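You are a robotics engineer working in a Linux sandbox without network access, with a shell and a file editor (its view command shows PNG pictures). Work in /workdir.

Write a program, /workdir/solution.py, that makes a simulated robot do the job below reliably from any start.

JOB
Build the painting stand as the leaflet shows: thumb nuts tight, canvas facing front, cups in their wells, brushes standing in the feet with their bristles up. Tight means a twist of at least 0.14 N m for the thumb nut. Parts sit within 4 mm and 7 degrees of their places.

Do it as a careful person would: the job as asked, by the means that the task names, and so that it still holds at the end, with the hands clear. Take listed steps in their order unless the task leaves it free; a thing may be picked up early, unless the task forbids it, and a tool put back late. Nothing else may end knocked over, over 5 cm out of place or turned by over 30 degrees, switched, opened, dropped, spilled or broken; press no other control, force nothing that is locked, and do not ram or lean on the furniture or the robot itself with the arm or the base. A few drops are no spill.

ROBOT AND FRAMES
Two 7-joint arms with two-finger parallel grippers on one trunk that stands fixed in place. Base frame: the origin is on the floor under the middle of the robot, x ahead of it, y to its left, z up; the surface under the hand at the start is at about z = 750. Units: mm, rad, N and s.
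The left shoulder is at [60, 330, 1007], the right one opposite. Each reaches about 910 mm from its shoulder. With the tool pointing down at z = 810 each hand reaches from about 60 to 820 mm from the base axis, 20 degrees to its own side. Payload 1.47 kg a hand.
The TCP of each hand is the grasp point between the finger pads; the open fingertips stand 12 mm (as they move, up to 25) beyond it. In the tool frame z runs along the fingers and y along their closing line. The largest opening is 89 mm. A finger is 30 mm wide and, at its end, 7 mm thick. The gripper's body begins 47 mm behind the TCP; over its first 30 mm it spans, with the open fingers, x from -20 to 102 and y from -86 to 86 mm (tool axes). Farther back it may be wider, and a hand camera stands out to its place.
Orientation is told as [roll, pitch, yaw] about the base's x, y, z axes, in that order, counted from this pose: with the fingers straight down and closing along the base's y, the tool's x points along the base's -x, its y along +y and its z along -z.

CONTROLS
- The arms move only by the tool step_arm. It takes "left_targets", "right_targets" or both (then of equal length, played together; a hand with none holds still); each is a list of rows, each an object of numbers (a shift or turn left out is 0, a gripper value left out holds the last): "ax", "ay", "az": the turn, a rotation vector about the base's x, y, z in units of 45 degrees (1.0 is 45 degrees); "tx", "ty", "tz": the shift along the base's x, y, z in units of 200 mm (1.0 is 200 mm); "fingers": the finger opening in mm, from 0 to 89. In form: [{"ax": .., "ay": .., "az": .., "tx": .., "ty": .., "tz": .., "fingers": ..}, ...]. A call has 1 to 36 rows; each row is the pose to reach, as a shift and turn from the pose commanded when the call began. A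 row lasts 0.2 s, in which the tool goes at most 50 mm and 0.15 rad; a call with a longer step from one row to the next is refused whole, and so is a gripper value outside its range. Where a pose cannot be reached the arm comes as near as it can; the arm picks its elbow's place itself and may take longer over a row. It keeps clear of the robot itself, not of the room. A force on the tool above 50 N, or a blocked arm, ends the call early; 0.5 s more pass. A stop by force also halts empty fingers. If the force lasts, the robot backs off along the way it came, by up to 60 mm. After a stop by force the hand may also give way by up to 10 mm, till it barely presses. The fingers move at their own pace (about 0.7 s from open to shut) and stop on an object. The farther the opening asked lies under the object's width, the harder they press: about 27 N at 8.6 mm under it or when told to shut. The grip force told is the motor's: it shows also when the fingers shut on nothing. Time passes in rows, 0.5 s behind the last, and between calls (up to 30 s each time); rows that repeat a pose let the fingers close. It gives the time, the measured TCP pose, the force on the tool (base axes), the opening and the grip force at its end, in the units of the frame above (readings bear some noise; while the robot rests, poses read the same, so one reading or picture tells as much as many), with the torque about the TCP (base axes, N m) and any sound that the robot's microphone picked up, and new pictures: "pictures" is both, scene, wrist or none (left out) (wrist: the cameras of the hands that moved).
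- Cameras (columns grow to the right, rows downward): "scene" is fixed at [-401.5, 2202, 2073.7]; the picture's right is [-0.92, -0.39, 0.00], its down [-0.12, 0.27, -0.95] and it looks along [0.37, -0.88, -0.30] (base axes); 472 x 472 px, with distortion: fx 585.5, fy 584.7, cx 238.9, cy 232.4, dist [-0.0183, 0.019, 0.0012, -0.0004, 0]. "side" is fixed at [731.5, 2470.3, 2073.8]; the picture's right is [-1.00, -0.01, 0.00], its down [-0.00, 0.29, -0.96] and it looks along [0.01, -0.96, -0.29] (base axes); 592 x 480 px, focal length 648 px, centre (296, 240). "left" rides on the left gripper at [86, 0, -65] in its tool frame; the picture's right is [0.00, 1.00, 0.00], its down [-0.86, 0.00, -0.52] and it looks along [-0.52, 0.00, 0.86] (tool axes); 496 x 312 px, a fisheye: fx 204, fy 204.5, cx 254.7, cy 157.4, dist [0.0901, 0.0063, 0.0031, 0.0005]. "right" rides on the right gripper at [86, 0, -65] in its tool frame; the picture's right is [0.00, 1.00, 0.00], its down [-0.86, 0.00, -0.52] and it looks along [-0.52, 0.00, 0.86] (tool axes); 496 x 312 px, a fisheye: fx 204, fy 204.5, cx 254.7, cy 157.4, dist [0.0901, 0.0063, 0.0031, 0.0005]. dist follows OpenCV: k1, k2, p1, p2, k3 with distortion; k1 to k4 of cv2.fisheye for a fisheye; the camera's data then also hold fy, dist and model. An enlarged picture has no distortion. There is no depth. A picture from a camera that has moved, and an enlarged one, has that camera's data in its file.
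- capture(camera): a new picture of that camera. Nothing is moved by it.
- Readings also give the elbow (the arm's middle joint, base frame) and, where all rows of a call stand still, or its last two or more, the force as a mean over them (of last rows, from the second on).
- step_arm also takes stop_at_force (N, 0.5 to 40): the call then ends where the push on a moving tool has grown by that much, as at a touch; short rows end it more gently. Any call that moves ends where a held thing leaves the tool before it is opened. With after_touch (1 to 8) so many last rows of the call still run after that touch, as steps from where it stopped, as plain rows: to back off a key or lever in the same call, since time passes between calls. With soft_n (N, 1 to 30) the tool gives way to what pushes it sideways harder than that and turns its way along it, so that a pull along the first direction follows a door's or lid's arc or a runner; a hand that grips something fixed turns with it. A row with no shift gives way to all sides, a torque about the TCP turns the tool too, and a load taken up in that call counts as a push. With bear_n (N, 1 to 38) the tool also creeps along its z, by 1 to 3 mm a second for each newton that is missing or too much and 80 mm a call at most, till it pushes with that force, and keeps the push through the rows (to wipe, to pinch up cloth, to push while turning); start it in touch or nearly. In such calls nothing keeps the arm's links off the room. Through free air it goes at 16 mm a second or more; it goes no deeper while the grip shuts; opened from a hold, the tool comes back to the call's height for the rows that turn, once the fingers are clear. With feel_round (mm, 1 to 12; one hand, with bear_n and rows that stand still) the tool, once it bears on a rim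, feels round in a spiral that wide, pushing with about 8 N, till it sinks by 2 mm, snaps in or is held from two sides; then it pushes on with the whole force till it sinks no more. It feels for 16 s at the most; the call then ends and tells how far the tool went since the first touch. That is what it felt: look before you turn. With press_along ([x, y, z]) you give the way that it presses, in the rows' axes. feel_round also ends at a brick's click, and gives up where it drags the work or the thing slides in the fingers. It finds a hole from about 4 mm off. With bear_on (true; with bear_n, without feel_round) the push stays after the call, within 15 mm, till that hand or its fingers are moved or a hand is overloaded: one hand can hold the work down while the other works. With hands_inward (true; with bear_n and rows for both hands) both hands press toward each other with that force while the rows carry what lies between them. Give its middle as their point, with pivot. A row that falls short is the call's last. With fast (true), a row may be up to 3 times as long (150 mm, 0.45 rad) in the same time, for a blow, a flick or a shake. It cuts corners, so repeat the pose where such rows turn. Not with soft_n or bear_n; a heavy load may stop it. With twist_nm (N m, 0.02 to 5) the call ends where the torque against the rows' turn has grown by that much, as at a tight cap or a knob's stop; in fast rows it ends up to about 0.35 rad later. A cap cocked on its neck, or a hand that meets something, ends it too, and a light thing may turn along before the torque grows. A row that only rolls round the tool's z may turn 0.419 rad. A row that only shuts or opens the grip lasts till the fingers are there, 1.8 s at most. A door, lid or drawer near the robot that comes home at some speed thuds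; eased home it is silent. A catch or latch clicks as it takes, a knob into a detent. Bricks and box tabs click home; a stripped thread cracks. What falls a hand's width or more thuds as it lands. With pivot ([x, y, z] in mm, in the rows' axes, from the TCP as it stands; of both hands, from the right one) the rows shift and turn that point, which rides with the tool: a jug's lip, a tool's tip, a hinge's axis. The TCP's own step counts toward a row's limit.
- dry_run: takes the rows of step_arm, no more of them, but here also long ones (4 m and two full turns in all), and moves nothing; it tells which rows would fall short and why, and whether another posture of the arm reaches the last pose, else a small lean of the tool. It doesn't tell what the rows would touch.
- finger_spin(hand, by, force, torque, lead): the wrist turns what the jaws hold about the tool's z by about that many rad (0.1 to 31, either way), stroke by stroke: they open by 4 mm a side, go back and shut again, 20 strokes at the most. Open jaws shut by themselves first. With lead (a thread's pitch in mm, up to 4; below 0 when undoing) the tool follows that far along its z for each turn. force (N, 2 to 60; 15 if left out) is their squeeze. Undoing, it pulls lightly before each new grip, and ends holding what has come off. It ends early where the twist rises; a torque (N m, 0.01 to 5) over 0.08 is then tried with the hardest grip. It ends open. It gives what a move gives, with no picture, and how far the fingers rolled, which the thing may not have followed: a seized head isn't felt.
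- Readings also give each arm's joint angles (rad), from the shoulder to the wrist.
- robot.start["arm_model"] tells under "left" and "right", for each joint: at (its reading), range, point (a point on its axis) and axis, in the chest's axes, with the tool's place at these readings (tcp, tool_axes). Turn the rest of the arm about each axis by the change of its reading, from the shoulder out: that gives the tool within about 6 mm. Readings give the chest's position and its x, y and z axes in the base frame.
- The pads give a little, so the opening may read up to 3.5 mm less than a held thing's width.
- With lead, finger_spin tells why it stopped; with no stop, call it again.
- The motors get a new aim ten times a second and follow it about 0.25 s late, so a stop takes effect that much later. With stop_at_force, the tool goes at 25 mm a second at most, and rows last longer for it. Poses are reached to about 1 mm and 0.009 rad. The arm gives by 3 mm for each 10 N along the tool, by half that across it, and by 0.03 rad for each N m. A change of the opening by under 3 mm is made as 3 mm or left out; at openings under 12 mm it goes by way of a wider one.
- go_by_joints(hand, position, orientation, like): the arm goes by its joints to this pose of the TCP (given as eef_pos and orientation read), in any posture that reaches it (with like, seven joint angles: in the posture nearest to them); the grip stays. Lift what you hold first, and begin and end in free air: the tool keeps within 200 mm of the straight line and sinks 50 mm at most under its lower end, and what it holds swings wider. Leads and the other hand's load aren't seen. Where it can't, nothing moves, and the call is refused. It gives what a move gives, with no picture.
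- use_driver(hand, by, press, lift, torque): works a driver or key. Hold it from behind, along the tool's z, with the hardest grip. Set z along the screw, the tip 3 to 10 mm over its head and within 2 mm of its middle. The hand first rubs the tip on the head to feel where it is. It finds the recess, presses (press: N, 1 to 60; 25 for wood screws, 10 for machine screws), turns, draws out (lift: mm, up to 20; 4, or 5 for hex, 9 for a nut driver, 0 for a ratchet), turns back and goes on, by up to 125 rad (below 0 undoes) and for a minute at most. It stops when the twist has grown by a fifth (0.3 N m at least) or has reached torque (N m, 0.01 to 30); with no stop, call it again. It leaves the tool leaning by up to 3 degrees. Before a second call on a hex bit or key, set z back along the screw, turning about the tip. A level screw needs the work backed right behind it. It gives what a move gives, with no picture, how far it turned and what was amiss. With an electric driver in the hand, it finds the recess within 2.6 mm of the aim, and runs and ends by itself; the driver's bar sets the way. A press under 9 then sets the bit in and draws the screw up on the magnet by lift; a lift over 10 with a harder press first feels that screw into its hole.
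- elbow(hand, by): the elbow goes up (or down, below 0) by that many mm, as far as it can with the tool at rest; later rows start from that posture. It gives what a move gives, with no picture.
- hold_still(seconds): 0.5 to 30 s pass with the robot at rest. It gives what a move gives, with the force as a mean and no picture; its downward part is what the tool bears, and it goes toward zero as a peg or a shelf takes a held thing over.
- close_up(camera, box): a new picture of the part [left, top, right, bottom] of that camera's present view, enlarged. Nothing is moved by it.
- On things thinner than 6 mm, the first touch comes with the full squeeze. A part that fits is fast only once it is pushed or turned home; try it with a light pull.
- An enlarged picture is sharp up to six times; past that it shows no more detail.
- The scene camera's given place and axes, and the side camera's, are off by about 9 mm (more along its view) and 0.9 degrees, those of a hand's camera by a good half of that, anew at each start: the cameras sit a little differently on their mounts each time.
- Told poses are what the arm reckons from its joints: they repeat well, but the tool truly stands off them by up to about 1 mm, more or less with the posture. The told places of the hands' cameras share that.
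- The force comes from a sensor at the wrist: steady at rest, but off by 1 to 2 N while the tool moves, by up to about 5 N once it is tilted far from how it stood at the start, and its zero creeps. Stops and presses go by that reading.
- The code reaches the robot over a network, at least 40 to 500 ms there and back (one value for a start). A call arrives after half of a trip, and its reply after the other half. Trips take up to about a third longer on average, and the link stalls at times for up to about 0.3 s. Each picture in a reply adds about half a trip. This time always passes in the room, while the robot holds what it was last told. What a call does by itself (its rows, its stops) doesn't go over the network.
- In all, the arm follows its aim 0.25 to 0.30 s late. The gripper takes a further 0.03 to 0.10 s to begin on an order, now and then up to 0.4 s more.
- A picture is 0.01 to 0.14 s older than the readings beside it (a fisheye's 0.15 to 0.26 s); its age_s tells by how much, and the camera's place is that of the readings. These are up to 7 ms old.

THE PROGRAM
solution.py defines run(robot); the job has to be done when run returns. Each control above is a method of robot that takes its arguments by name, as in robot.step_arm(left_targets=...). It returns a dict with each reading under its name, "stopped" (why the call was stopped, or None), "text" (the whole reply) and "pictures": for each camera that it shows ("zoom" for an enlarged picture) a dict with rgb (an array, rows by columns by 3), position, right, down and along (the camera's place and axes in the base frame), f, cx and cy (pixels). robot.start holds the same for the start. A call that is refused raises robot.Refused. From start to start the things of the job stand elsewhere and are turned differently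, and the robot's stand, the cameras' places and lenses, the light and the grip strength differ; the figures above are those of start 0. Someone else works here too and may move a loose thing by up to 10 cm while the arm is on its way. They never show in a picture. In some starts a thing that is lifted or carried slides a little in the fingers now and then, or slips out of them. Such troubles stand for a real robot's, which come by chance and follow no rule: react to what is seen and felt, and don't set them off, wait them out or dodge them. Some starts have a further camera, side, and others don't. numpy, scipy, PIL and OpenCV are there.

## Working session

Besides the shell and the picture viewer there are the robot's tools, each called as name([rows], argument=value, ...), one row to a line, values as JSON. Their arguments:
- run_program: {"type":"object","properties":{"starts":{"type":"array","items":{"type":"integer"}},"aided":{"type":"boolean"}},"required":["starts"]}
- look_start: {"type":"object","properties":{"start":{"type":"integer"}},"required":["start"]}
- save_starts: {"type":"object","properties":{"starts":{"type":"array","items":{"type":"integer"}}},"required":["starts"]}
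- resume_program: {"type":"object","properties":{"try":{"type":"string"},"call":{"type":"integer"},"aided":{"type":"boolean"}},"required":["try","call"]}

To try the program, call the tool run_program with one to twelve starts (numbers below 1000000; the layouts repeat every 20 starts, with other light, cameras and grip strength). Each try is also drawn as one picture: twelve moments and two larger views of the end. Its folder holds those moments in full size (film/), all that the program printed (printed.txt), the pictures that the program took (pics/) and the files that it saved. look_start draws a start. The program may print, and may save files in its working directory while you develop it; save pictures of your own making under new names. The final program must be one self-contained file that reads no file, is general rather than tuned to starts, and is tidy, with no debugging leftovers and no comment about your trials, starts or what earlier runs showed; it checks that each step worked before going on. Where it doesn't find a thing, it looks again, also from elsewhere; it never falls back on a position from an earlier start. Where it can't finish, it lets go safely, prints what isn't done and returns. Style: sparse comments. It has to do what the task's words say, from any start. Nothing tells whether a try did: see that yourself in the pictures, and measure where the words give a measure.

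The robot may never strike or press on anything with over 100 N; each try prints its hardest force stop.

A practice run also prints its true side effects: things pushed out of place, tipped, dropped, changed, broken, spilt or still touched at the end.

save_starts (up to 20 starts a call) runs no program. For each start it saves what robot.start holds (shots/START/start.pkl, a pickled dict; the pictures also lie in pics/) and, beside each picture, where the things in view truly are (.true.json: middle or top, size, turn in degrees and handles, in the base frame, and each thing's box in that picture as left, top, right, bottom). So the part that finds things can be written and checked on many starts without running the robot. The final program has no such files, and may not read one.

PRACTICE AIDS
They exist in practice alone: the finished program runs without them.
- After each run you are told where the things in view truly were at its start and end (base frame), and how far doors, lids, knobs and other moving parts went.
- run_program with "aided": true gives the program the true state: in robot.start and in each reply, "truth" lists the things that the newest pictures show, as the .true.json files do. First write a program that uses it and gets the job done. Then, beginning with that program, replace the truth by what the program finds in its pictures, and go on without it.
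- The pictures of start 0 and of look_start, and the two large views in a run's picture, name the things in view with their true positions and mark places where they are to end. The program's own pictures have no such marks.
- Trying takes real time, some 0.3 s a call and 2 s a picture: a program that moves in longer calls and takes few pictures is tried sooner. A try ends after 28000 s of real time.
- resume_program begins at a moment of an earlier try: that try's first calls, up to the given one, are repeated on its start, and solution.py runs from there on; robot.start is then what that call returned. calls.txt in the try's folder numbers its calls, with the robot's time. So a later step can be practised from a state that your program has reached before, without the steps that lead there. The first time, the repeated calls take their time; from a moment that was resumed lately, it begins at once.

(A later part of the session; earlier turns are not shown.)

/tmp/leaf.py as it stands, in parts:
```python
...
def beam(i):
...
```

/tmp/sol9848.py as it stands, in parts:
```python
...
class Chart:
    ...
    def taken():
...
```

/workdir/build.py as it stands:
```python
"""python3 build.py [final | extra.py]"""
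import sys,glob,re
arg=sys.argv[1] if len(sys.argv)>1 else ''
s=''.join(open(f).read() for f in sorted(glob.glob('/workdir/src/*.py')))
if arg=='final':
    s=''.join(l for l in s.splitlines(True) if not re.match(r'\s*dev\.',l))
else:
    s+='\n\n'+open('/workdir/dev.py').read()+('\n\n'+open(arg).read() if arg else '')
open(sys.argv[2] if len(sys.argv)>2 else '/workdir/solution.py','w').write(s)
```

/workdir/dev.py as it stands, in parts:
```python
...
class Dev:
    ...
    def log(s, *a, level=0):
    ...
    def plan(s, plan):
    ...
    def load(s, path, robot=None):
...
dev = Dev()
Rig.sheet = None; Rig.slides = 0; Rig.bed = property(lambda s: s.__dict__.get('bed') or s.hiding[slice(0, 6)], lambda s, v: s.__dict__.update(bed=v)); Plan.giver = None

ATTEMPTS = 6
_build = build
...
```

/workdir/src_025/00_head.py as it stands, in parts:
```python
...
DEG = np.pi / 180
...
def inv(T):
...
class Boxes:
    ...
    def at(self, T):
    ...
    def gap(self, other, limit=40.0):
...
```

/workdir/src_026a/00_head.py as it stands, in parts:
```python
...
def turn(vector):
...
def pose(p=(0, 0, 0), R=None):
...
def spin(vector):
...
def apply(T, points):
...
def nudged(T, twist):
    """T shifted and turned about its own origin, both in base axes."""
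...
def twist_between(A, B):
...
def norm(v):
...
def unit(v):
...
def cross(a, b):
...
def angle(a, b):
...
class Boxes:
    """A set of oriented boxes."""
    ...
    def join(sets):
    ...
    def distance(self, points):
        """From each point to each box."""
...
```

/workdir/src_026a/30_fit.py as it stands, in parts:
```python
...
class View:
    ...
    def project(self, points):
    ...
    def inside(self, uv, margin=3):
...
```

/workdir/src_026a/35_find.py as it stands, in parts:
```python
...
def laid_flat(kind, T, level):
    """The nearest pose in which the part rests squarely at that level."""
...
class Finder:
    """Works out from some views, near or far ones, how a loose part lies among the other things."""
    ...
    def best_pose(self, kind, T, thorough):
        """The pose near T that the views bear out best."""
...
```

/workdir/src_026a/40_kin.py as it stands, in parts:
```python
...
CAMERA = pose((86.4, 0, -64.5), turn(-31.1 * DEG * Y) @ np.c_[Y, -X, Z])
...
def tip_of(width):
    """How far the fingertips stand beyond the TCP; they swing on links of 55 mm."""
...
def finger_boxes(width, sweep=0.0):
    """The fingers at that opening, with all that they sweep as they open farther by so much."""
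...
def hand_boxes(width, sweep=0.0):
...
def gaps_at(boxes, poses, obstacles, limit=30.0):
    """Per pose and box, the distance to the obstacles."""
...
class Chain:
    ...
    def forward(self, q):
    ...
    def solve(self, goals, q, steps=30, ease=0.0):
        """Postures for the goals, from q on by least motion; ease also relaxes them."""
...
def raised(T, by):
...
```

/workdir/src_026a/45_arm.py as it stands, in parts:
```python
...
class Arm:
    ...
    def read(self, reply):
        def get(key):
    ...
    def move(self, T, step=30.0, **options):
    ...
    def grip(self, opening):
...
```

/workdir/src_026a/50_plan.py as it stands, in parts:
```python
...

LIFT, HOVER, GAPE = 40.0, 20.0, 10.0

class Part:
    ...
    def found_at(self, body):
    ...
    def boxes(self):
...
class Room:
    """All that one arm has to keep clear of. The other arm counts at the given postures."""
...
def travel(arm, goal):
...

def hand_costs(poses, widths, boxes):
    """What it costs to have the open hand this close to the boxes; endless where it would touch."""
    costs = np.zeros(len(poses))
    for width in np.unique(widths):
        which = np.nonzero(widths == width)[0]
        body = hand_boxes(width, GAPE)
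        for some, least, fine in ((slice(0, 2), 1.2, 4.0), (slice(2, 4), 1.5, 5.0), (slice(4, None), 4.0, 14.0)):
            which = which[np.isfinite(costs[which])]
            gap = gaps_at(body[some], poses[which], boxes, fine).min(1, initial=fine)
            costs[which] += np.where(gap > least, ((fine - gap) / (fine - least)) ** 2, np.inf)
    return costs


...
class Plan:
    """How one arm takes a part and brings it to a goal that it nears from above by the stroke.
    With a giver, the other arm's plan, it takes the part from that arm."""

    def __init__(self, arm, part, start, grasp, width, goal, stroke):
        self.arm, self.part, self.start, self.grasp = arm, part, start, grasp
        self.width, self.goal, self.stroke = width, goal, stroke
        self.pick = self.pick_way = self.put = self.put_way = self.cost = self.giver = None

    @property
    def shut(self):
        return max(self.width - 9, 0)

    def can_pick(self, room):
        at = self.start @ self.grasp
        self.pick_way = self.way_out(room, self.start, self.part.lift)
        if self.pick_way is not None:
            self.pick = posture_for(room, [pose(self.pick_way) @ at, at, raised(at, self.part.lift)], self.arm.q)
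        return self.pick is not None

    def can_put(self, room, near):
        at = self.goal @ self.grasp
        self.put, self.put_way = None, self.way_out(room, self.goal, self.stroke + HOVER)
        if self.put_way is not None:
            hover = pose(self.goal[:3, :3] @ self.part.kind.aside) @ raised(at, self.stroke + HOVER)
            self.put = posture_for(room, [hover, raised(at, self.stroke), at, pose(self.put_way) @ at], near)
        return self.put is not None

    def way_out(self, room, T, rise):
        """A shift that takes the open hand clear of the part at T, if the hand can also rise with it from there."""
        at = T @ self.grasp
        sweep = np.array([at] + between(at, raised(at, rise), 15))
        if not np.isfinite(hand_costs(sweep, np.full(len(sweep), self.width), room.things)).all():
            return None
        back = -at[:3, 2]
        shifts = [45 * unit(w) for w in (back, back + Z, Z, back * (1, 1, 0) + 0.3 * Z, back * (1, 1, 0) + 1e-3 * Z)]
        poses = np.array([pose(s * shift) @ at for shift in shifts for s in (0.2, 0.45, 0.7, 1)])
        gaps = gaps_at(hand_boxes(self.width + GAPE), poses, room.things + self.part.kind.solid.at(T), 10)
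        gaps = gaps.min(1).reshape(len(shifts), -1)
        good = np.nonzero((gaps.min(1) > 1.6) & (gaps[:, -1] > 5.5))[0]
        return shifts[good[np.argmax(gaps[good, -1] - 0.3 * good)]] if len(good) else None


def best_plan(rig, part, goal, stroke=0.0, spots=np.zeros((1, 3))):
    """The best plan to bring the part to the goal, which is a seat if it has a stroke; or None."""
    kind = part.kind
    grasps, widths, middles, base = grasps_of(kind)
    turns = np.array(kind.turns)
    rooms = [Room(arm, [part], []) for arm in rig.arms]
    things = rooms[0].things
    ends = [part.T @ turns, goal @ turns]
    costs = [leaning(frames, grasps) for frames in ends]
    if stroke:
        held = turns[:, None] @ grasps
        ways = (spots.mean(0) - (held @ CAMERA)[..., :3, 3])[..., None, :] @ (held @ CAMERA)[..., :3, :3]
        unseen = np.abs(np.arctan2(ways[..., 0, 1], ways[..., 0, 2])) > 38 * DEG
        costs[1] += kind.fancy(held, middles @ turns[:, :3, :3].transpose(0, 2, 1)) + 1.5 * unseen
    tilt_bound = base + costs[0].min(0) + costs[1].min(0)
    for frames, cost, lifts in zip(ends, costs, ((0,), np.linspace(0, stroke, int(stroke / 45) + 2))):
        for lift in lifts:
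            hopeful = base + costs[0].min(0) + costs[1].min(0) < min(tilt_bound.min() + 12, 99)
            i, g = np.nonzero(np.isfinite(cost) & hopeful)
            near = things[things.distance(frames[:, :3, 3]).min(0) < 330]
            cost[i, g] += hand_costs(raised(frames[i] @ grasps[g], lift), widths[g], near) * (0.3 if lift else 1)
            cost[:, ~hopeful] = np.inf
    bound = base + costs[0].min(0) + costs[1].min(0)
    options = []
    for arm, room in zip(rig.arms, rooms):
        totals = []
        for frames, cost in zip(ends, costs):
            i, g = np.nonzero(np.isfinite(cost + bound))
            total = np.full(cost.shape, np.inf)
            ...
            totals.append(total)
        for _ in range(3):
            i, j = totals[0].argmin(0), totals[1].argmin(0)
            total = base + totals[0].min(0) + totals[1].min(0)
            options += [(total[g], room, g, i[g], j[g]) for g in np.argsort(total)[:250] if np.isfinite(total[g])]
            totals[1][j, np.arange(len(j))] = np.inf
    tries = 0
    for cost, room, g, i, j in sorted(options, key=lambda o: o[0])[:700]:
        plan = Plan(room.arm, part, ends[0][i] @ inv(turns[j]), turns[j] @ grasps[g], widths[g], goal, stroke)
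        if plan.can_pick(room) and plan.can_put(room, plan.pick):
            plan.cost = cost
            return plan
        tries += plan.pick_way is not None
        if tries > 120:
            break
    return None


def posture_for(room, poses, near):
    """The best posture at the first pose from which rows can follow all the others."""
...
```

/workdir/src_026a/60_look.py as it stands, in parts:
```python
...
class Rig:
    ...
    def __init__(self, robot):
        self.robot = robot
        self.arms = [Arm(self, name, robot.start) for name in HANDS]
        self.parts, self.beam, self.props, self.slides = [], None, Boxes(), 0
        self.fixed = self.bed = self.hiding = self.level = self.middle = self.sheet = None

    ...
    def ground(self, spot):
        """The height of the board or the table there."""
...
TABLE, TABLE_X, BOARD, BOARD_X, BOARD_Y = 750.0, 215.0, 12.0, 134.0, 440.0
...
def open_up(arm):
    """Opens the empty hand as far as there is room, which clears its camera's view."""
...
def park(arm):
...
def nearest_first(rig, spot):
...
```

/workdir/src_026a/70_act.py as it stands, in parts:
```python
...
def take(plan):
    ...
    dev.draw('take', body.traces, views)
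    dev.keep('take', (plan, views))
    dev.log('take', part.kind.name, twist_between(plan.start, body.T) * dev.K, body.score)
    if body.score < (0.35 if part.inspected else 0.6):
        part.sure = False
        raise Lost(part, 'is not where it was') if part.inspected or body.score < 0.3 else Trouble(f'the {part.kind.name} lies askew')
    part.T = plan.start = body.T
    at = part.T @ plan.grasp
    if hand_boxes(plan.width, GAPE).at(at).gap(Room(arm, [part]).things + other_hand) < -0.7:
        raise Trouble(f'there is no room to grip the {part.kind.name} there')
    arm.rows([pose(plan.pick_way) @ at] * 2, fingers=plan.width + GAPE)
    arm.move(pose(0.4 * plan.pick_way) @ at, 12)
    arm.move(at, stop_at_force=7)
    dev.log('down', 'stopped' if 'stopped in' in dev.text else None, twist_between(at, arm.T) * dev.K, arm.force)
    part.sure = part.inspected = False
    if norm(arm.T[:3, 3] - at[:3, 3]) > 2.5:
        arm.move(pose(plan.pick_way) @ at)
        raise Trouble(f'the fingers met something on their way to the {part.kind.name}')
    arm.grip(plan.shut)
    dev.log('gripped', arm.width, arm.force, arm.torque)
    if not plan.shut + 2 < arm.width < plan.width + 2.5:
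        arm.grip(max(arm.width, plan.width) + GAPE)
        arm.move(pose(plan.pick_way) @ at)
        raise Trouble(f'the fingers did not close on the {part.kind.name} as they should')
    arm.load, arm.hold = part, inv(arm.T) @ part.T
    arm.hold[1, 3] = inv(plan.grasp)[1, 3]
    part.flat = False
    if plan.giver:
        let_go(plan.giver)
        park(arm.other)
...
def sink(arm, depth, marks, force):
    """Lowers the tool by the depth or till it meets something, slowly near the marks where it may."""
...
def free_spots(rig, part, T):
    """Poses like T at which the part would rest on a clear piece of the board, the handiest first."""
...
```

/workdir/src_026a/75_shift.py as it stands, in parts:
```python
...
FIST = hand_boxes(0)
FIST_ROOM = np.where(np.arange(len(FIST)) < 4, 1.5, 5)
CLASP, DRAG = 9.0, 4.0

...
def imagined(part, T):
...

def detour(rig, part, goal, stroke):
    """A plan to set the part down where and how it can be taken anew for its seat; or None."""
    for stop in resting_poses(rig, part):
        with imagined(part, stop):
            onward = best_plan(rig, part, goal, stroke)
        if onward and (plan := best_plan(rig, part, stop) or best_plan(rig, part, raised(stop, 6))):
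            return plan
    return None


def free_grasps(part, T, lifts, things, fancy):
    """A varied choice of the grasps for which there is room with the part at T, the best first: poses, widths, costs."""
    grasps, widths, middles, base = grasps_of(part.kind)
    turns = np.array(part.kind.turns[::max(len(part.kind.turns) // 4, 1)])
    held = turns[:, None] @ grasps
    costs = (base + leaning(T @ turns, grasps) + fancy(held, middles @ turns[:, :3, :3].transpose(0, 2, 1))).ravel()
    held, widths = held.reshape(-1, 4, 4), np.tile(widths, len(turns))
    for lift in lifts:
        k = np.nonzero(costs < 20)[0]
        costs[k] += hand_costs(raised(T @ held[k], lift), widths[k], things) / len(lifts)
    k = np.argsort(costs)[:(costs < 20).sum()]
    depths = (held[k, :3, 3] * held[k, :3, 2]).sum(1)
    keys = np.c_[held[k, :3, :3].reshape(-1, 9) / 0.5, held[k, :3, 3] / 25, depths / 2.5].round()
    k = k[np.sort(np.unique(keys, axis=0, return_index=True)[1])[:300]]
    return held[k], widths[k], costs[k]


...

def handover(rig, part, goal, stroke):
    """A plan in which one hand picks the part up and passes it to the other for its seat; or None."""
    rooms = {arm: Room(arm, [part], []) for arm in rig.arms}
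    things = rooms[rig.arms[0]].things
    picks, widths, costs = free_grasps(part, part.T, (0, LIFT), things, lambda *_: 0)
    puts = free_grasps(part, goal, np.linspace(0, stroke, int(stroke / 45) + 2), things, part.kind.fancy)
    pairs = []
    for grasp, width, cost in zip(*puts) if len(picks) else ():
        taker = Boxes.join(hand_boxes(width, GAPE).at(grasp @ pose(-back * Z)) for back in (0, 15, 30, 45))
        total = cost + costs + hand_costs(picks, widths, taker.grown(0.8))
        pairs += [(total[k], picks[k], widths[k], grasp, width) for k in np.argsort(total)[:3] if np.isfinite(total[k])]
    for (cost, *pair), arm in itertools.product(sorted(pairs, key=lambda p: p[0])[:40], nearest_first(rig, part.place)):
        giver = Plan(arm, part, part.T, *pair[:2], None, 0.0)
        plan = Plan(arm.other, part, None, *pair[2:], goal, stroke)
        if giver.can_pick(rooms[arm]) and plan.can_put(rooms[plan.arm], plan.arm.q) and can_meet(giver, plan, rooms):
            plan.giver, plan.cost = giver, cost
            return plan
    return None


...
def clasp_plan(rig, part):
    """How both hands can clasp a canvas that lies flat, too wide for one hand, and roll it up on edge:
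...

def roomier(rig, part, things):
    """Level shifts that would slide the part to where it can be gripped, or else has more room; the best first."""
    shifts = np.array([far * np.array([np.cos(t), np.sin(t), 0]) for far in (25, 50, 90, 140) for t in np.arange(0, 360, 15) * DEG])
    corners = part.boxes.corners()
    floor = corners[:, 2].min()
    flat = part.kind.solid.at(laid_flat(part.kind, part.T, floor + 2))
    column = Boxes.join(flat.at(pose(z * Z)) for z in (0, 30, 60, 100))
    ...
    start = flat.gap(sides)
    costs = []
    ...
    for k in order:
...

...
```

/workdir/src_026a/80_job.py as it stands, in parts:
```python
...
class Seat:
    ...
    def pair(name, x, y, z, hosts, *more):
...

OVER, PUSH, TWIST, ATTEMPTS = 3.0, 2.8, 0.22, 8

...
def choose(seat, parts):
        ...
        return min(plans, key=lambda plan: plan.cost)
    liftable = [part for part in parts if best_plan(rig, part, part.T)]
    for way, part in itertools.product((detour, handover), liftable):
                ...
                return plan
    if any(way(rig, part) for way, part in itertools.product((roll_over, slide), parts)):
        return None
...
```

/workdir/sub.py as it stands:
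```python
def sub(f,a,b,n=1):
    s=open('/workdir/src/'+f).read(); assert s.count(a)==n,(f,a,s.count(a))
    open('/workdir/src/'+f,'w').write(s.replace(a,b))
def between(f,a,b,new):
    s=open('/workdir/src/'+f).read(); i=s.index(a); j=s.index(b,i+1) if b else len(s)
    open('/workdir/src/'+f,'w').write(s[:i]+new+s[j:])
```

```bash
cd /workdir && cat > e.py <<'EOF'
from sub import *
f='50_plan.py'
sub(f,"def hand_costs(poses, widths, boxes):","def hand_costs(poses, widths, boxes, gape=GAPE):")
sub(f,"body = hand_boxes(width, GAPE)","body = hand_boxes(width, gape)")
sub(f,'''    With a giver, the other arm's plan, it takes the part from that arm."""

    def __init__(self, arm, part, start, grasp, width, goal, stroke):
        self.arm, self.part, self.start, self.grasp = arm, part, start, grasp
        self.width, self.goal, self.stroke = width, goal, stroke
''','''    The open fingers are wider than the part by the gape.
    With a giver, the other arm's plan, it takes the part from that arm."""

    def __init__(self, arm, part, start, grasp, width, goal, stroke, gape=GAPE):
        self.arm, self.part, self.start, self.grasp = arm, part, start, grasp
        self.width, self.goal, self.stroke, self.gape = width, goal, stroke, gape
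''')
sub(f,"self.way_out(room, self.start, self.part.lift)","self.way_out(room, self.start, self.part.lift, self.gape)")
sub(f,"self.way_out(room, self.goal, self.stroke + HOVER)","self.way_out(room, self.goal, self.stroke + HOVER, GAPE)")
sub(f,"def way_out(self, room, T, rise):","def way_out(self, room, T, rise, gape):")
sub(f,"np.full(len(sweep), self.width), room.things))","np.full(len(sweep), self.width), room.things, gape))")
sub(f,"hand_boxes(self.width + GAPE), poses","hand_boxes(self.width + gape), poses")
sub(f,"spots=np.zeros((1, 3))):","spots=np.zeros((1, 3)), gape=GAPE):")
sub(f,"""    for frames, cost, lifts in zip(ends, costs, ((0,), np.linspace(0, stroke, int(stroke / 45) + 2))):""",
"""    for frames, cost, lifts, wide in zip(ends, costs, ((0,), np.linspace(0, stroke, int(stroke / 45) + 2)), (gape, GAPE)):""")
sub(f,"widths[g], near) * (0.3","widths[g], near, wide) * (0.3")
sub(f,"widths[g], goal, stroke)\n","widths[g], goal, stroke, gape)\n")
sub(f,"LIFT, HOVER, GAPE = 40.0, 20.0, 10.0","LIFT, HOVER, GAPE, SLIT = 40.0, 20.0, 10.0, 4.5")
f='70_act.py'
sub(f,"if hand_boxes(plan.width, GAPE).at(at)","if hand_boxes(plan.width, plan.gape).at(at)")
sub(f,"fingers=plan.width + GAPE)\n    arm.move(pose(0.4","fingers=plan.width + plan.gape)\n    arm.move(pose(0.4")
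sub(f,"arm.grip(max(arm.width, plan.width) + GAPE)","arm.grip(max(arm.width, plan.width) + plan.gape)")
f='75_shift.py'
sub(f,"CLASP, DRAG = 9.0, 4.0","CLASP, SHOVE = 9.0, 8.0")
sub(f,'''def detour(rig, part, goal, stroke):
    """A plan to set the part down where and how it can be taken anew for its seat; or None."""
''','''def can_lift(rig, part, gape=GAPE):
    """Whether a hand can take the part from where it lies."""
    return best_plan(rig, part, raised(part.T, 0 if gape == GAPE else 2 * LIFT), gape=gape) is not None


def detour(rig, part, goal, stroke, gape=GAPE):
    """A plan to set the part down where and how it can be taken anew for its seat; or None."""
''')
sub(f,"best_plan(rig, part, stop) or best_plan(rig, part, raised(stop, 6))):","best_plan(rig, part, stop, gape=gape) or best_plan(rig, part, raised(stop, 6), gape=gape)):")
between(f,"def roomier(",None,'''def pushes(part):
    """Ways to push the part over the ground: the spot that is touched, the level way into it there, and the strokes."""
    corners, way = part.boxes.corners() - part.place, part.kind.way(part.T)
    small = np.ptp(corners @ way) < 60
    for bearing in np.arange(0, 360, 22.5 if small else 90):
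        into = turn(bearing * DEG * Z) @ way
        side = cross(Z, into)
        wide = np.ptp(corners @ side)
        slants = (0,) if small or wide > 60 else (0, 20, -20, 38, -38)
        for aside in (0, -0.4, 0.4) if wide > 60 else (0,):
            yield (part.place + (corners @ into).min() * into + aside * wide * side, into,
                   [far * turn(slant * DEG * Z) @ into for slant in slants for far in (12, 20, 30, 50, 90, 140)])


def pushed(part, spot, stroke):
    """The poses that the part goes through while that spot of it is led along the stroke."""
    poses, spot, steps = [part.T], apply(inv(part.T), spot), int(norm(stroke) / 8) + 1
    radius = part.kind.high.max()
    for _ in range(steps):
        lever = cross(Z, poses[-1][:3, :3] @ spot) / radius
        shift = np.linalg.solve(np.eye(3) + np.outer(lever, lever), stroke / steps)
        poses.append(nudged(poses[-1], np.r_[shift, lever @ shift / radius * Z]))
    return np.array(poses)


def cramped(rig, part, path, things):
    """How little room the part has at the end of the path; endless if the path isn't free."""
    corners = apply(path[-1], part.kind.solid.corners())
    floor, front = corners[:, 2].min(), part.boxes.corners()[:, 0].min()
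    sides = things[things.corners().reshape(-1, 8, 3)[..., 2].max(1) > floor + 4]
    flats = np.array([laid_flat(part.kind, T, floor + 2) for T in path])
    gaps = gaps_at(part.kind.solid, flats, sides).min(1)
    if gaps.min() < min(gaps[0], 2) - 1 or corners[:, 0].min() < min(front, rig.middle[0] - TABLE_X + 15):
        return np.inf
    core = apply(flats[-1], part.kind.core)
    room = np.mean([np.minimum(sides.distance(core + z * Z).min(1), most) for z, most in ((0, 25), (30, 40), (60, 60), (100, 60))], 0)
    split = len({rig.ground(corner) for corner in corners}) > 1
    return 15 * split - np.percentile(room, 75) + norm(path[-1][:2, 3] - (450, 0)) / 15


def fists_behind(rig, part, spot, into):
    """Tool poses, the upright ones first, that put the shut fingertips just before the spot and over the ground."""
    corners, side, poses = part.boxes.corners(), cross(Z, into), []
    floor = max(corners[:, 2].min() - 6, *map(rig.ground, (spot - 8 * into, spot)))
    for tilt, bearing, yaw in itertools.product((0, 15, 35), range(0, 360, 45), (90, 270, 0, 180)):
        if tilt or not bearing:
            R = turn(tilt * DEG * turn(bearing * DEG * Z) @ into) @ turn(yaw * DEG * Z) @ np.c_[into, -side, -Z]
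            tips = FIST[[0, 1]].corners() @ R.T
            poses += [pose(np.r_[spot[:2], floor + high - tips[:, 2].min()] - ((tips @ into).max() + 4) * into
                           + (aside - (tips @ side).mean()) * side, R) for aside in (0, 5, -5, 12, -12) for high in (1.5, 4.5)]
    poses = np.array(poses)
    poses = poses[gaps_at(FIST, poses, part.boxes, 4).min(1) > 2]
    probes = Boxes([spot + s * side for s in (-1.5, 1.5)], [(0.1, 0.1, np.ptp(corners[:, 2]) / 2 - 2)] * 2)
    for probe in probes[[0]], probes[[1]]:
        poses = poses[gaps_at(FIST[:4], pose(9 * into) @ poses, probe, 1).min(1, initial=1) < 0]
    return poses


def push_plans(rig, part):
    """Pushes that give the part more room, first those after which it can be taken: arm, posture, spot and stroke."""
    rooms = [Room(arm, [part], []) for arm in nearest_first(rig, part.place)]
    things, options = rooms[0].things, []
    now = cramped(rig, part, [part.T], things)
    for spot, into, strokes in pushes(part):
        fists = fists_behind(rig, part, spot, into)
        fists = fists[free_for_fist(fists, [0 * Z, LIFT * Z], things)]
        for stroke in strokes if len(fists) else ():
            tried = any(norm(spot - at) < 6 and angle(stroke, way) < 0.2 for at, way in rig.pushes)
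            path = pushed(part, spot, stroke)
            cost = cramped(rig, part, path, things) + norm(stroke) / 25
            if np.isfinite(cost) and not tried:
                options.append((cost, spot, stroke, path[-1], fists))
    fallbacks = []
    for cost, spot, stroke, end, fists in sorted(options, key=lambda option: option[0]):
        way = stroke + 4 * unit(stroke)
        fists = fists[free_for_fist(fists, [way, way + LIFT * Z, *np.linspace(0 * Z, way, 6)[1:-1]], things)]
        reached = next(((room.arm, q, spot, way) for at in fists[:12] for room in rooms if (q := posture_for(
            room, [raised(at, LIFT), at, pose(way) @ at, pose(way + LIFT * Z) @ at], room.arm.q)) is not None), None)
        if reached:
            with imagined(part, laid_flat(part.kind, end, max(map(rig.ground, apply(end, part.kind.solid.corners()))))):
                freed = can_lift(rig, part) or can_lift(rig, part, SLIT) or clasp_plan(rig, part)
            if freed:
                yield reached
            fallbacks.append(reached if cost < now - 2 else None)
        if len(fallbacks) == 12:
            break
    yield from filter(None, fallbacks)


def free_for_fist(poses, shifts, things):
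    """Per pose, whether the shut hand has room at all these shifts from it."""
    free = np.ones(len(poses), bool)
    for shift in shifts:
        free[free] = (gaps_at(FIST, pose(shift) @ poses[free], things, 6) > FIST_ROOM).all(1)
    return free


def slide(rig, part):
    """Pushes the part with shut fingers to where it has more room; tells whether there was a way to."""
    for arm, q, spot, stroke in push_plans(rig, part):
        dev.log('push', part.kind.name, arm.name, part.place, spot - part.place, stroke, arm.chain.forward(q)[0][0, :3, :3].ravel())
        rig.pushes.append((spot, stroke))
        park(arm.other)
        arm.grip(0)
        travel(arm, q)
        part.sure = part.flat = False
        above = arm.aim
        if sink(arm, LIFT, [LIFT - 12, LIFT - 5, LIFT], 3):
            arm.move(raised(arm.aim, 1.5))
        dev.log('down', twist_between(above, arm.T) * dev.K, arm.force)
        if arm.T[2, 3] < above[2, 3] - LIFT + 4:
            arm.move(pose(stroke) @ arm.aim, 10, stop_at_force=SHOVE)
            gone = (arm.T - above)[:3, 3] @ unit(stroke)
            dev.log('pushed', gone, arm.force)
            part.T = pushed(part, spot, max(gone - 4, 0) * unit(stroke))[-1]
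            arm.move(pose(-min(gone, 4) * unit(stroke)) @ arm.aim)
        arm.move(raised(arm.aim, LIFT), 15)
        open_up(arm)
        return True
    return False
''')
sub('60_look.py',"self.parts, self.beam, self.props, self.slides = [], None, Boxes(), 0","self.parts, self.beam, self.props, self.pushes = [], None, Boxes(), []")
f='80_job.py'
between(f,"    liftable = [part for part in parts if best_plan(rig, part, part.T)]","    if any(way(rig, part) for","""    for gape in GAPE, SLIT:
        liftable = [part for part in parts if can_lift(rig, part, gape)]
        for way, part in itertools.product((detour, handover, clear_away), liftable):
            if plan := way(rig, part, goal, stroke, gape):
                return plan
""")
f='75_shift.py'
sub(f,'''def free_grasps(part, T, lifts, things, fancy):''','''def clear_away(rig, part, goal, stroke, gape):
    """A plan to lay the part on a free piece of the board just as it lies now; or None."""
    for stop in itertools.islice(free_spots(rig, part, part.T), 4):
        if norm(stop[:3, 3] - part.place) > 40 and (plan := best_plan(rig, part, stop, gape=gape)):
            return plan
    return None


def free_grasps(part, T, lifts, things, fancy, gape):''')
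sub(f,"widths[k], things) / len(lifts)","widths[k], things, gape) / len(lifts)")
sub(f,"def handover(rig, part, goal, stroke):","def handover(rig, part, goal, stroke, gape):")
sub(f,"things, lambda *_: 0)","things, lambda *_: 0, gape)")
sub(f,"things, part.kind.fancy)","things, part.kind.fancy, GAPE)")
sub(f,"*pair[:2], None, 0.0)","*pair[:2], None, 0.0, gape)")
sub(f,"def detour(rig, part, goal, stroke, gape=GAPE):","def detour(rig, part, goal, stroke, gape):")
sub('80_job.py',"OVER, PUSH, TWIST, ATTEMPTS = 3.0, 2.8, 0.22, 8","OVER, PUSH, TWIST, ATTEMPTS = 3.0, 2.8, 0.22, 14")
sub('../dev.py',"Rig.slides = 0;","Rig.pushes = []; Plan.gape = GAPE;")
sub('../dev.py',"ATTEMPTS = 6","ATTEMPTS = 8")
EOF
PYTHONPATH=. python3 e.py && cat > t_p.py <<'EOF'
exec(open('/workdir/off.py').read())
import time
rig,part,views=dev.load(sys.argv[1])
rig.pushes=[]
body=Finder(rig,views,Boxes.join(p.kind.opaque.at(p.T) for p in rig.parts if p is not part),True).best_pose(part.kind,part.T,True)
part.found_at(body)
print(part.kind.name,apply(inv(rig.beam.T),part.place),part.T[:3,2],body.score,'sheet',None if rig.sheet is None else apply(inv(rig.beam.T),rig.sheet[:3,3]))
for g in GAPE,SLIT:
    t=time.process_time();print('lift',g,can_lift(rig,part,g),time.process_time()-t)
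t=time.process_time()
for k,(arm,q,spot,stroke) in enumerate(push_plans(rig,part)):
    T=arm.chain.forward(q)[0][0]
    print(arm.name,spot-part.place,stroke,T[:3,2],T[:3,1],'%.1f'%(time.process_time()-t),apply(inv(rig.beam.T),pushed(part,spot,stroke)[-1][:3,3]))
    if k>3:break
print(time.process_time()-t)
EOF
python3 t_p.py runs/025_start14/k0484_inspect.pkl; ls runs/025_start19/k1[5-7]*inspect.pkl runs/025_start19/k12*
```

```text
post [147.93  62.86  -6.  ] [ 0.06 -1.   -0.  ] 0.8467542335856952 sheet [173.95  19.45 -12.  ]
lift 10.0 False 0.3912493509999999
lift 4.5 False 0.06153417800000005
2.3801643099999996
runs/025_start19/k1213_survey.pkl
runs/025_start19/k1220_inspect.pkl
runs/025_start19/k1226_inspect.pkl
runs/025_start19/k1266_survey.pkl
runs/025_start19/k1282_survey.pkl
runs/025_start19/k1518_inspect.pkl
runs/025_start19/k1659_inspect.pkl
runs/025_start19/k1694_inspect.pkl
runs/025_start19/k1729_inspect.pkl
runs/025_start19/k1762_inspect.pkl
```

```bash
cd /workdir && cat >> t_p.py <<'EOF'
if os.environ.get('V'):
    things=Room(rig.arms[0],[part],[]).things
    print('now',cramped(rig,part,[part.T],things))
    for spot,into,strokes in pushes(part):
        f=fists_behind(rig,part,spot,into);g=f[free_for_fist(f,[0*Z,LIFT*Z],things)]
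        print(spot-part.place,into,len(f),len(g))
        if len(g):
            for s in strokes:
                way=s+4*unit(s)
                print('    ',s,round(cramped(rig,part,pushed(part,spot,s),things),1),free_for_fist(g,[way, way + LIFT * Z, *np.linspace(0 * Z, way, 6)[1:-1]],things).sum())
EOF
V=1 python3 t_p.py runs/025_start14/k0484_inspect.pkl
```

```text
post [147.93  62.86  -6.  ] [ 0.06 -1.   -0.  ] 0.8467542335856952 sheet [173.95  19.45 -12.  ]
lift 10.0 False 0.41434247699999993
lift 4.5 False 0.051764390000000216
2.262884001
now -25.09845291058031
[ -6.4  110.82   0.  ] [ 0.06 -1.    0.  ] 260 7
     [  0.69 -11.98   0.  ] -25.3 7
     [  1.15 -19.97   0.  ] -25.4 7
     [  1.73 -29.95   0.  ] -25.4 5
     [  2.88 -49.92   0.  ] -25.4 5
     [  5.19 -89.85   0.  ] -24.8 2
     [   8.07 -139.77    0.  ] -23.5 4
     [  4.75 -11.02   0.  ] -25.2 4
     [  7.91 -18.37   0.  ] -25.1 0
     [ 11.87 -27.55   0.  ] -25.0 0
     [ 19.78 -45.92   0.  ] -24.3 0
     [ 35.61 -82.66   0.  ] inf 0
     [  55.39 -128.58    0.  ] inf 0
     [ -3.45 -11.49   0.  ] inf 0
     [ -5.75 -19.16   0.  ] inf 0
     [ -8.62 -28.74   0.  ] inf 0
     [-14.36 -47.89   0.  ] inf 0
     [-25.86 -86.21   0.  ] inf 0
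     [ -40.22 -134.1     0.  ] inf 0
     [ 7.92 -9.01  0.  ] -25.0 0
     [ 13.2  -15.02   0.  ] -24.7 0
     [ 19.8  -22.54   0.  ] -24.1 0
     [ 33.   -37.56   0.  ] inf 0
     [ 59.41 -67.61   0.  ] inf 0
     [  92.41 -105.17    0.  ] inf 0
     [-6.83 -9.87  0.  ] inf 0
     [-11.38 -16.44   0.  ] inf 0
     [-17.08 -24.67   0.  ] inf 0
     [-28.46 -41.11   0.  ] inf 0
     [-51.23 -74.     0.  ] inf 0
     [ -79.69 -115.11    0.  ] inf 0
[-5.99 -0.35  0.  ] [1.   0.06 0.  ] 0 0
[ -0.87 -89.     0.  ] [1.   0.06 0.  ] 240 0
[-11.11  88.31   0.  ] [1.   0.06 0.  ] 0 0
[   6.4  -110.82    0.  ] [-0.06  1.    0.  ] 342 54
     [-0.69 11.98  0.  ] -24.8 47
     [-1.15 19.97  0.  ] inf 47
     [-1.73 29.95  0.  ] inf 43
     [-2.88 49.92  0.  ] inf 40
     [-5.19 89.85  0.  ] inf 25
     [ -8.07 139.77   0.  ] inf 17
     [-4.75 11.02  0.  ] -24.4 23
     [-7.91 18.37  0.  ] -23.6 9
     [-11.87  27.55   0.  ] inf 1
     [-19.78  45.92   0.  ] inf 0
     [-35.61  82.66   0.  ] inf 0
     [-55.39 128.58   0.  ] inf 0
     [ 3.45 11.49  0.  ] -24.5 34
     [ 5.75 19.16  0.  ] inf 17
     [ 8.62 28.74  0.  ] inf 10
     [14.36 47.89  0.  ] inf 0
     [25.86 86.21  0.  ] inf 0
     [ 40.22 134.1    0.  ] inf 0
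     [-7.92  9.01  0.  ] -24.1 4
     [-13.2   15.02   0.  ] -23.5 0
     [-19.8   22.54   0.  ] inf 0
     [-33.    37.56   0.  ] inf 0
     [-59.41  67.61   0.  ] inf 0
     [-92.41 105.17   0.  ] inf 0
     [6.83 9.87 0.  ] -24.1 12
     [11.38 16.44  0.  ] inf 1
     [17.08 24.67  0.  ] inf 0
     [28.46 41.11  0.  ] inf 0
     [51.23 74.    0.  ] inf 0
     [ 79.69 115.11   0.  ] inf 0
[5.99 0.35 0.  ] [-1.   -0.06  0.  ] 212 0
[ 0.87 89.    0.  ] [-1.   -0.06  0.  ] 214 0
[ 11.11 -88.31   0.  ] [-1.   -0.06  0.  ] 240 0
```

```bash
cd /workdir && cat > t_f.py <<'EOF'
exec(open('/workdir/off.py').read())
out=[]
for f in sorted(glob.glob('runs/018_start*/k*_measure.pkl'))[::3]:
    arm,spots,views,reach=dev.load(f)
    if arm.width>20: continue
    for v in views:
        if v.station is arm.station or norm(v.station.T[:3,3]-apply(arm.T,CAMERA[:3,3]))<10: continue
        tip=tip_of(arm.width)
        for s in (1,-1):
            P=apply(arm.T,[(0,s*(arm.width/2+45),tip-z) for z in (40,90)])
            way=unit(P[0]-v.station.T[:3,3])
            if v.inside(v.project(P),10).all() and abs(way@arm.T[:3,0])>0.85: out.append((abs(way@arm.T[:3,0]),f,views.index(v)));break
    if len(out)>8: break
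ims=[]
for c,f,k in sorted(out,reverse=True)[:4]:
    arm,spots,views,reach=dev.load(f);v=views[k];print(f,k,c,arm.width)
    im=cv2.resize(np.ascontiguousarray(v.rgb),None,fx=1.6,fy=1.6,interpolation=cv2.INTER_CUBIC)
    B=finger_boxes(arm.width)
    for c_,h in zip(B.centre,B.half):
        P=apply(arm.T,[c_+(0,a*h[1],b*h[2]) for a,b in((-1,-1),(1,-1),(1,1),(-1,1))])
        cv2.polylines(im,[((v.project(P)+.5)*1.6).astype(np.int32)],True,(255,0,0),1)
    ims.append(im)
Image.fromarray(np.concatenate([np.concatenate(ims[:2],1),np.concatenate(ims[2:4],1)])).save('v/a.png')
EOF
python3 t_f.py
```

```text
Traceback (most recent call last):
  File "/workdir/t_f.py", line 23, in <module>
    Image.fromarray(np.concatenate([np.concatenate(ims[:2],1),np.concatenate(ims[2:4],1)])).save('v/a.png')
                                    ~~~~~~~~~~~~~~^^^^^^^^^^^
ValueError: need at least one array to concatenate
```

```bash
cd /workdir && sed -i 's/for z in (40,90)/for z in (55,75)/; s/>0.85: out/>0.7: out/; s/arm.width\/2+45/arm.width\/2+40/; s/\[::3\]:/[::2]:/; s/,10).all()/,0).all()/' t_f.py && time python3 t_f.py
```

```text
runs/018_start28/k0827_measure.pkl 5 0.7361697651641059 7.1
runs/018_start28/k0888_measure.pkl 5 0.732546211768384 7.5
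runs/018_start28/k0975_measure.pkl 5 0.7287183775226246 7.1
runs/018_start15/k0441_measure.pkl 5 0.7285008468907911 7.2
real	0m5.122s
user	0m4.585s
sys	0m0.131s
```

View /workdir/v/a.png

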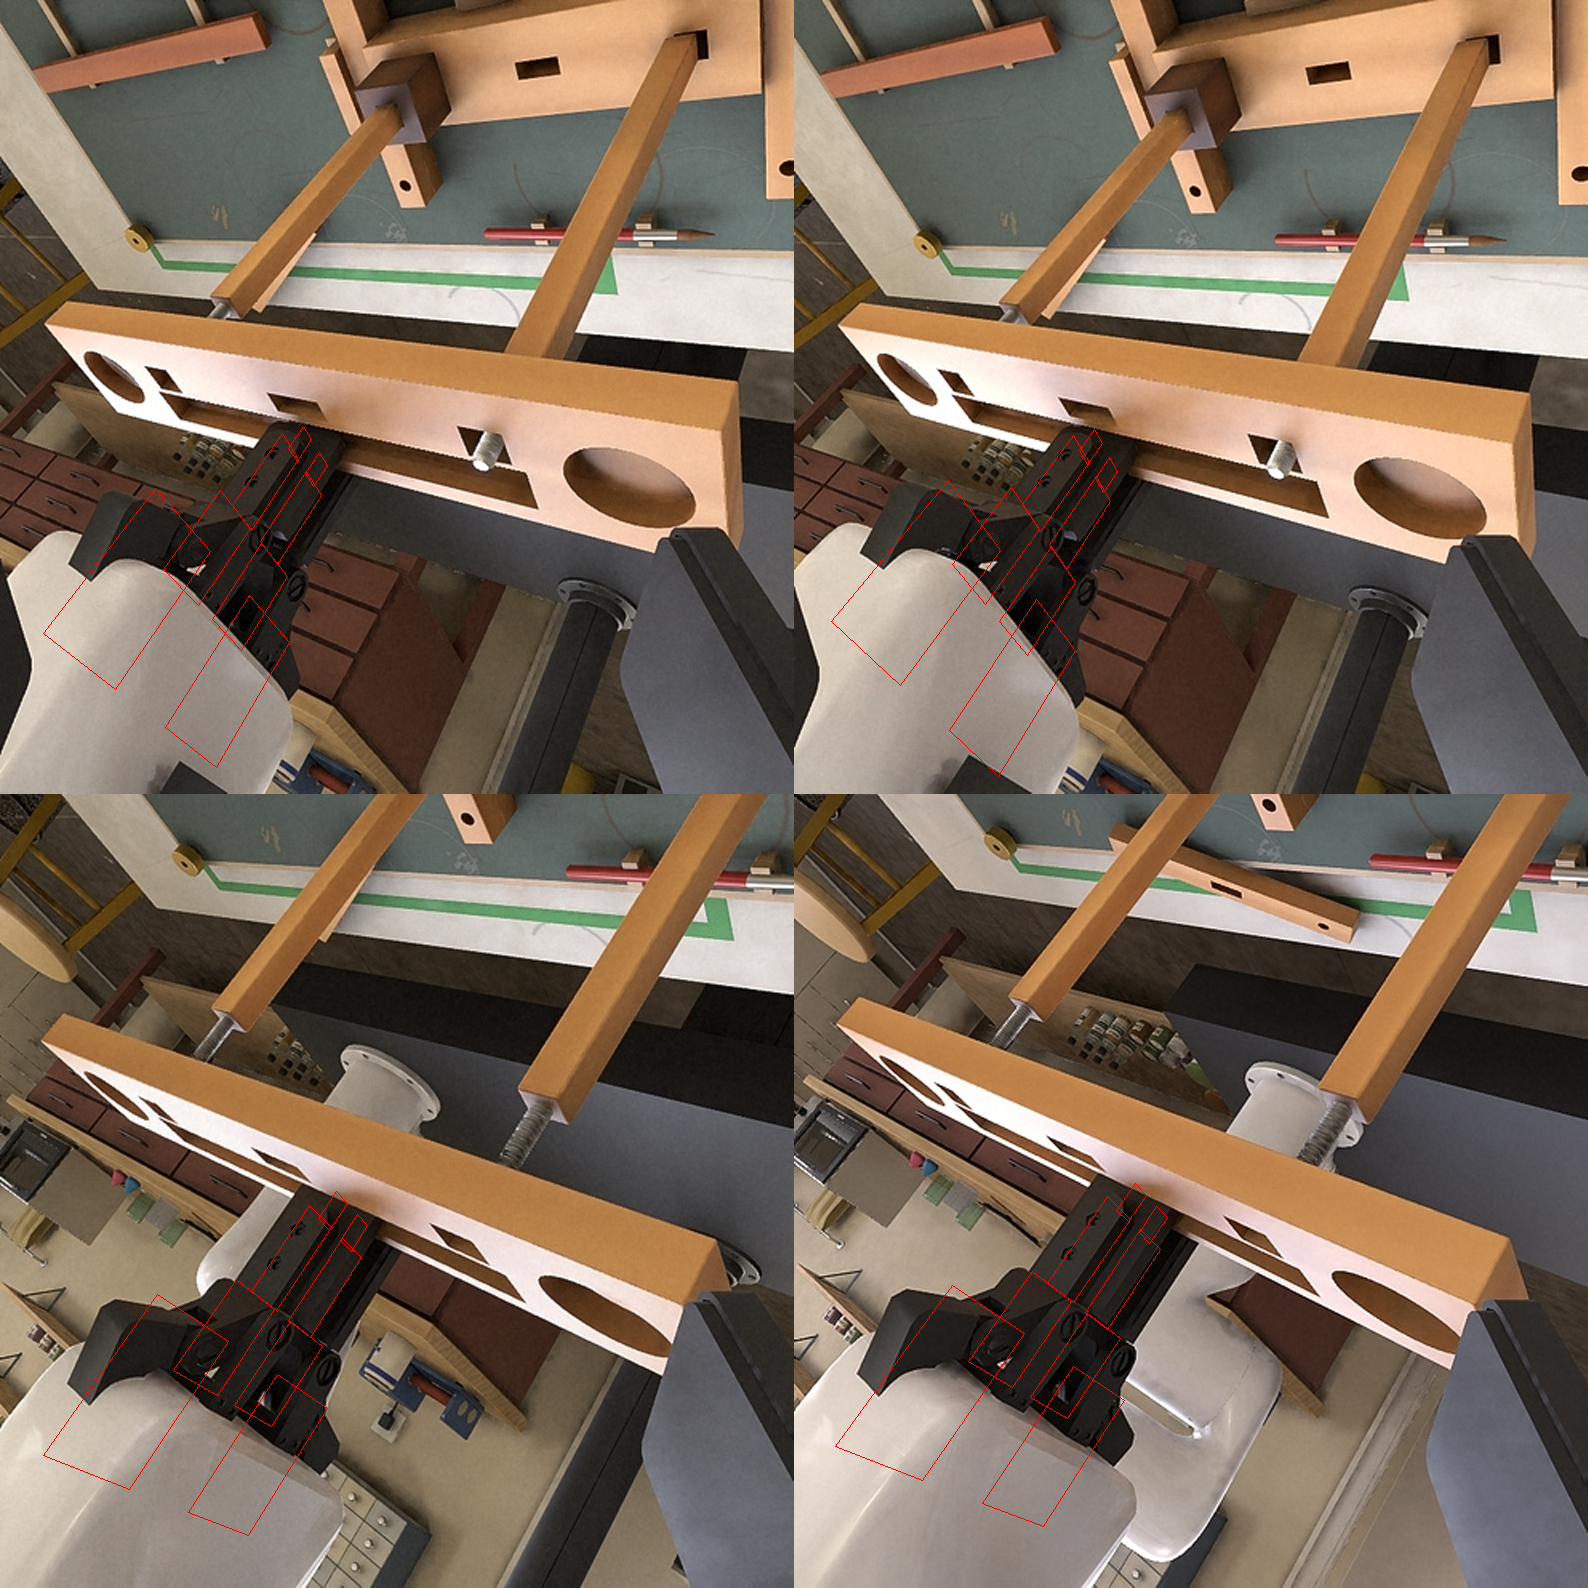

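```bash
cd /workdir && cat > e.py <<'EOF'
from sub import *
f='75_shift.py'
between(f,"def pushes(part):","def fists_behind(",'''def touches(part):
    """Spots at which the part can be pushed, each with the level way into it there and the ways to lead it."""
    corners, way = part.boxes.corners() - part.place, part.kind.way(part.T)
    small = np.ptp(corners @ way) < 60
    for bearing in np.arange(0, 360, 22.5 if small else 90):
        into = turn(bearing * DEG * Z) @ way
        side = cross(Z, into)
        wide = np.ptp(corners @ side)
        slants = (0,) if small or wide > 60 else (0, 3, -3, 6, -6, 12, -12, 22, -22, 38, -38)
        for aside in (0, -0.4, 0.4) if wide > 60 else (0,):
            yield (part.place + (corners @ into).min() * into + aside * wide * side, into,
                   [turn(slant * DEG * Z) @ into for slant in slants])


def pushed(rig, part, spot, way, walls):
    """The part's poses, step by step, while that spot of it is led along the way; they end where it would jam."""
    kind, radius, front = part.kind, part.kind.high.max(), min(part.boxes.corners()[:, 0].min(), rig.middle[0] - TABLE_X + 15)
    T = laid_flat(kind, part.T, part.boxes.corners()[:, 2].min() + 2)
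    least, poses = min(kind.solid.at(T).gap(walls), 1) - 0.7, [part.T]
    while len(poses) <= STEPS[-1]:
        lever = cross(Z, spot - T[:3, 3]) / radius
        shift = np.linalg.solve(np.eye(3) + np.outer(lever, lever), STEP * way)
        T, spot = nudged(T, np.r_[shift, lever @ shift / radius * Z]), spot + STEP * way
        swerves = np.array([pose(spot) @ spin(t / radius * Z) @ pose(-spot) @ T for t in (0, 0.5, -0.5, 1.5, -1.5)])
        free = gaps_at(kind.solid, swerves, walls, 3).min(1) > least
        T = swerves[free.argmax()]
        corners = apply(T, kind.solid.corners())
        if not free.any() or corners[:, 0].min() < front - 1:
            break
        poses.append(laid_flat(kind, T, max(map(rig.ground, corners))))
    return poses


def cramped(rig, kind, T, walls):
    """How much room a hand that came straight down on the part at T would lack at best, and how far off that is."""
    corners, way = apply(T, kind.solid.corners()), kind.way(T)
    width, spot = min(np.ptp(corners @ cross(Z, way)), 100), np.r_[T[:2, 3], corners[:, 2].min() + 3]
    hands = np.array([pose(spot + share * np.ptp(corners @ way) * way + tip_of(width) * Z, np.c_[s * way, cross(s * way, Z), -Z])
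                      for share in (-0.42, -0.2, 0, 0.2, 0.42) for s in (1, -1)])
    lack = (10 - gaps_at(hand_boxes(width, GAPE), hands, walls, 10)).sum(1).min()
    return lack + 10 * (len(set(map(rig.ground, corners))) - 1) + norm(spot[:2] - (450, 0)) / 25


''')
between(f,"def push_plans(","def free_for_fist(",'''def pushes(rig, part):
    """Pushes that give the part more room, first those after which it can be taken.
    Each is an arm, its posture over the start, the spot, the stroke and the part's poses on the way."""
    rooms = [Room(arm, [part], []) for arm in nearest_first(rig, part.place)]
    things, options, makeshifts = rooms[0].things, [], []
    walls = things[things.corners().reshape(-1, 8, 3)[..., 2].max(1) > part.boxes.corners()[:, 2].min() + 4]
    for spot, into, ways in touches(part):
        fists = with_room(fists_behind(rig, part, spot, into), [0 * Z, LIFT * Z], things)
        for way in ways if len(fists) else ():
            if not any(norm(spot - at) < 6 and angle(way, stroke) < 0.2 for at, stroke in rig.pushes):
                poses = pushed(rig, part, spot, way, walls)
                options += [(cramped(rig, part.kind, poses[k], walls) + k / 8, spot, (STANDOFF + STEP * k) * way, poses[:k + 1], fists)
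                            for k in STEPS if k < len(poses)]
    now = cramped(rig, part.kind, part.T, walls)
    for cost, spot, stroke, poses, fists in sorted(options, key=lambda option: option[0]):
        fists = with_room(fists, [stroke, stroke + LIFT * Z, *np.linspace(0 * Z, stroke, len(poses) // 3 + 2)[1:-1]], things)
        for at, room in itertools.product(fists[:12], rooms):
            q = posture_for(room, [raised(at, LIFT), at, pose(stroke) @ at, pose(stroke + LIFT * Z) @ at], room.arm.q)
            if q is not None:
                with imagined(part, poses[-1]):
                    freed = can_lift(rig, part) or can_lift(rig, part, SLIT) or clasp_plan(rig, part)
                if freed:
                    yield room.arm, q, spot, stroke, poses
                makeshifts.append((room.arm, q, spot, stroke, poses) if cost < now - 1 else None)
                break
        if len(makeshifts) == 12:
            break
    yield from filter(None, makeshifts)


''')
between(f,"def free_for_fist(",None,'''def with_room(poses, shifts, things):
    """Those poses of the shut hand at which it has room, also when it is shifted in any of these ways."""
    for shift in shifts:
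        poses = poses[(gaps_at(FIST, pose(shift) @ poses, things, 6) > FIST_ROOM).all(1)]
    return poses


def slide(rig, part):
    """Pushes the part with shut fingers to where it has more room; tells whether there was a way to."""
    push = next(pushes(rig, part), None)
    if push is None:
        return False
    arm, q, spot, stroke, poses = push
    dev.log('push', part.kind.name, arm.name, part.place, spot - part.place, stroke, arm.chain.forward(q)[0][0, :3, :3].T.ravel())
    rig.pushes.append((spot, stroke))
    park(arm.other)
    arm.grip(0)
    travel(arm, q)
    above, part.sure, part.flat = arm.aim, False, False
    if sink(arm, LIFT, [LIFT - 12, LIFT - 5, LIFT], 3):
        arm.move(raised(arm.aim, 1.5))
    dev.log('down', twist_between(above, arm.T) * dev.K, arm.force)
    if arm.T[2, 3] < above[2, 3] - LIFT + 4:
        arm.move(pose(stroke) @ arm.aim, 10, stop_at_force=SHOVE)
        gone = (arm.T - above)[:3, 3] @ unit(stroke)
        dev.log('pushed', gone, arm.force)
        part.T = poses[int(np.clip(round((gone - STANDOFF) / STEP), 0, len(poses) - 1))]
        arm.move(pose(-min(gone, STANDOFF) * unit(stroke)) @ arm.aim)
    arm.move(raised(arm.aim, LIFT), 15)
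    open_up(arm)
    return True
''')
sub(f,"((tips @ into).max() + 4) * into","((tips @ into).max() + STANDOFF) * into")
sub(f,"CLASP, SHOVE = 9.0, 8.0","CLASP, SHOVE = 9.0, 8.0\nSTANDOFF, STEP, STEPS = 4.0, 6.0, (2, 3, 5, 8, 15, 24, 35)")
EOF
PYTHONPATH=. python3 e.py && cat > t_p.py <<'EOF'
exec(open('/workdir/off.py').read())
import time
rig,part,views=dev.load(sys.argv[1])
rig.pushes=[]
body=Finder(rig,views,Boxes.join(p.kind.opaque.at(p.T) for p in rig.parts if p is not part),True).best_pose(part.kind,part.T,True)
part.found_at(body)
def rel(): return apply(inv(rig.beam.T),part.place).round(),part.kind.way(part.T).round(2)
print(part.kind.name,*rel(),part.T[2,:3],body.score,'sheet',None if rig.sheet is None else apply(inv(rig.beam.T),rig.sheet[:3,3]))
for it in range(5):
    t=time.process_time();l=[can_lift(rig,part,g) for g in (GAPE,SLIT)];print('lift',l,'%.1f'%(time.process_time()-t))
    if any(l): break
    p=next(pushes(rig,part),None)
    if not p: print('no push');break
    arm,q,spot,stroke,poses=p;T=arm.chain.forward(q)[0][0];rig.pushes.append((spot,stroke))
    print(arm.name,'spot',spot-part.place,'stroke',stroke,'z',T[:3,2],'y',T[:3,1],'%.1f'%(time.process_time()-t));part.T=poses[-1];print('  ->',*rel())
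EOF
python3 t_p.py runs/025_start14/k0484_inspect.pkl;python3 t_p.py runs/025_start19/k1659_inspect.pkl;python3 t_p.py runs/025_start19/k1220_inspect.pkl
```

```text
post [148.  63.  -6.] [ 0.06 -1.   -0.  ] [ 1. -0. -0.] 0.8467542335856952 sheet [173.95  19.45 -12.  ]
lift [False, False] 0.4
right spot [   6.4  -110.82    0.  ] stroke [-14.53  30.74   0.  ] z [ 0.57  0.03 -0.82] y [ 0.06 -1.   -0.  ] 2.8
  -> [141.  90.  -6.] [ 0. -1. -0.]
lift [False, False] 0.1
no push
brush [ 164. -210.  -20.] [ 0.03 -1.    0.  ] [ 1. -0.  0.] -1.062375416774211 sheet [182.5  -3.  -12. ]
lift [False, False] 1.3
no push
cup [ 162. -103.    3.] [-0.01 -1.    0.  ] [0.38 0.92 0.07] 0.7164615219840827 sheet [182.5  -3.  -12. ]
lift [True, True] 15.6
```

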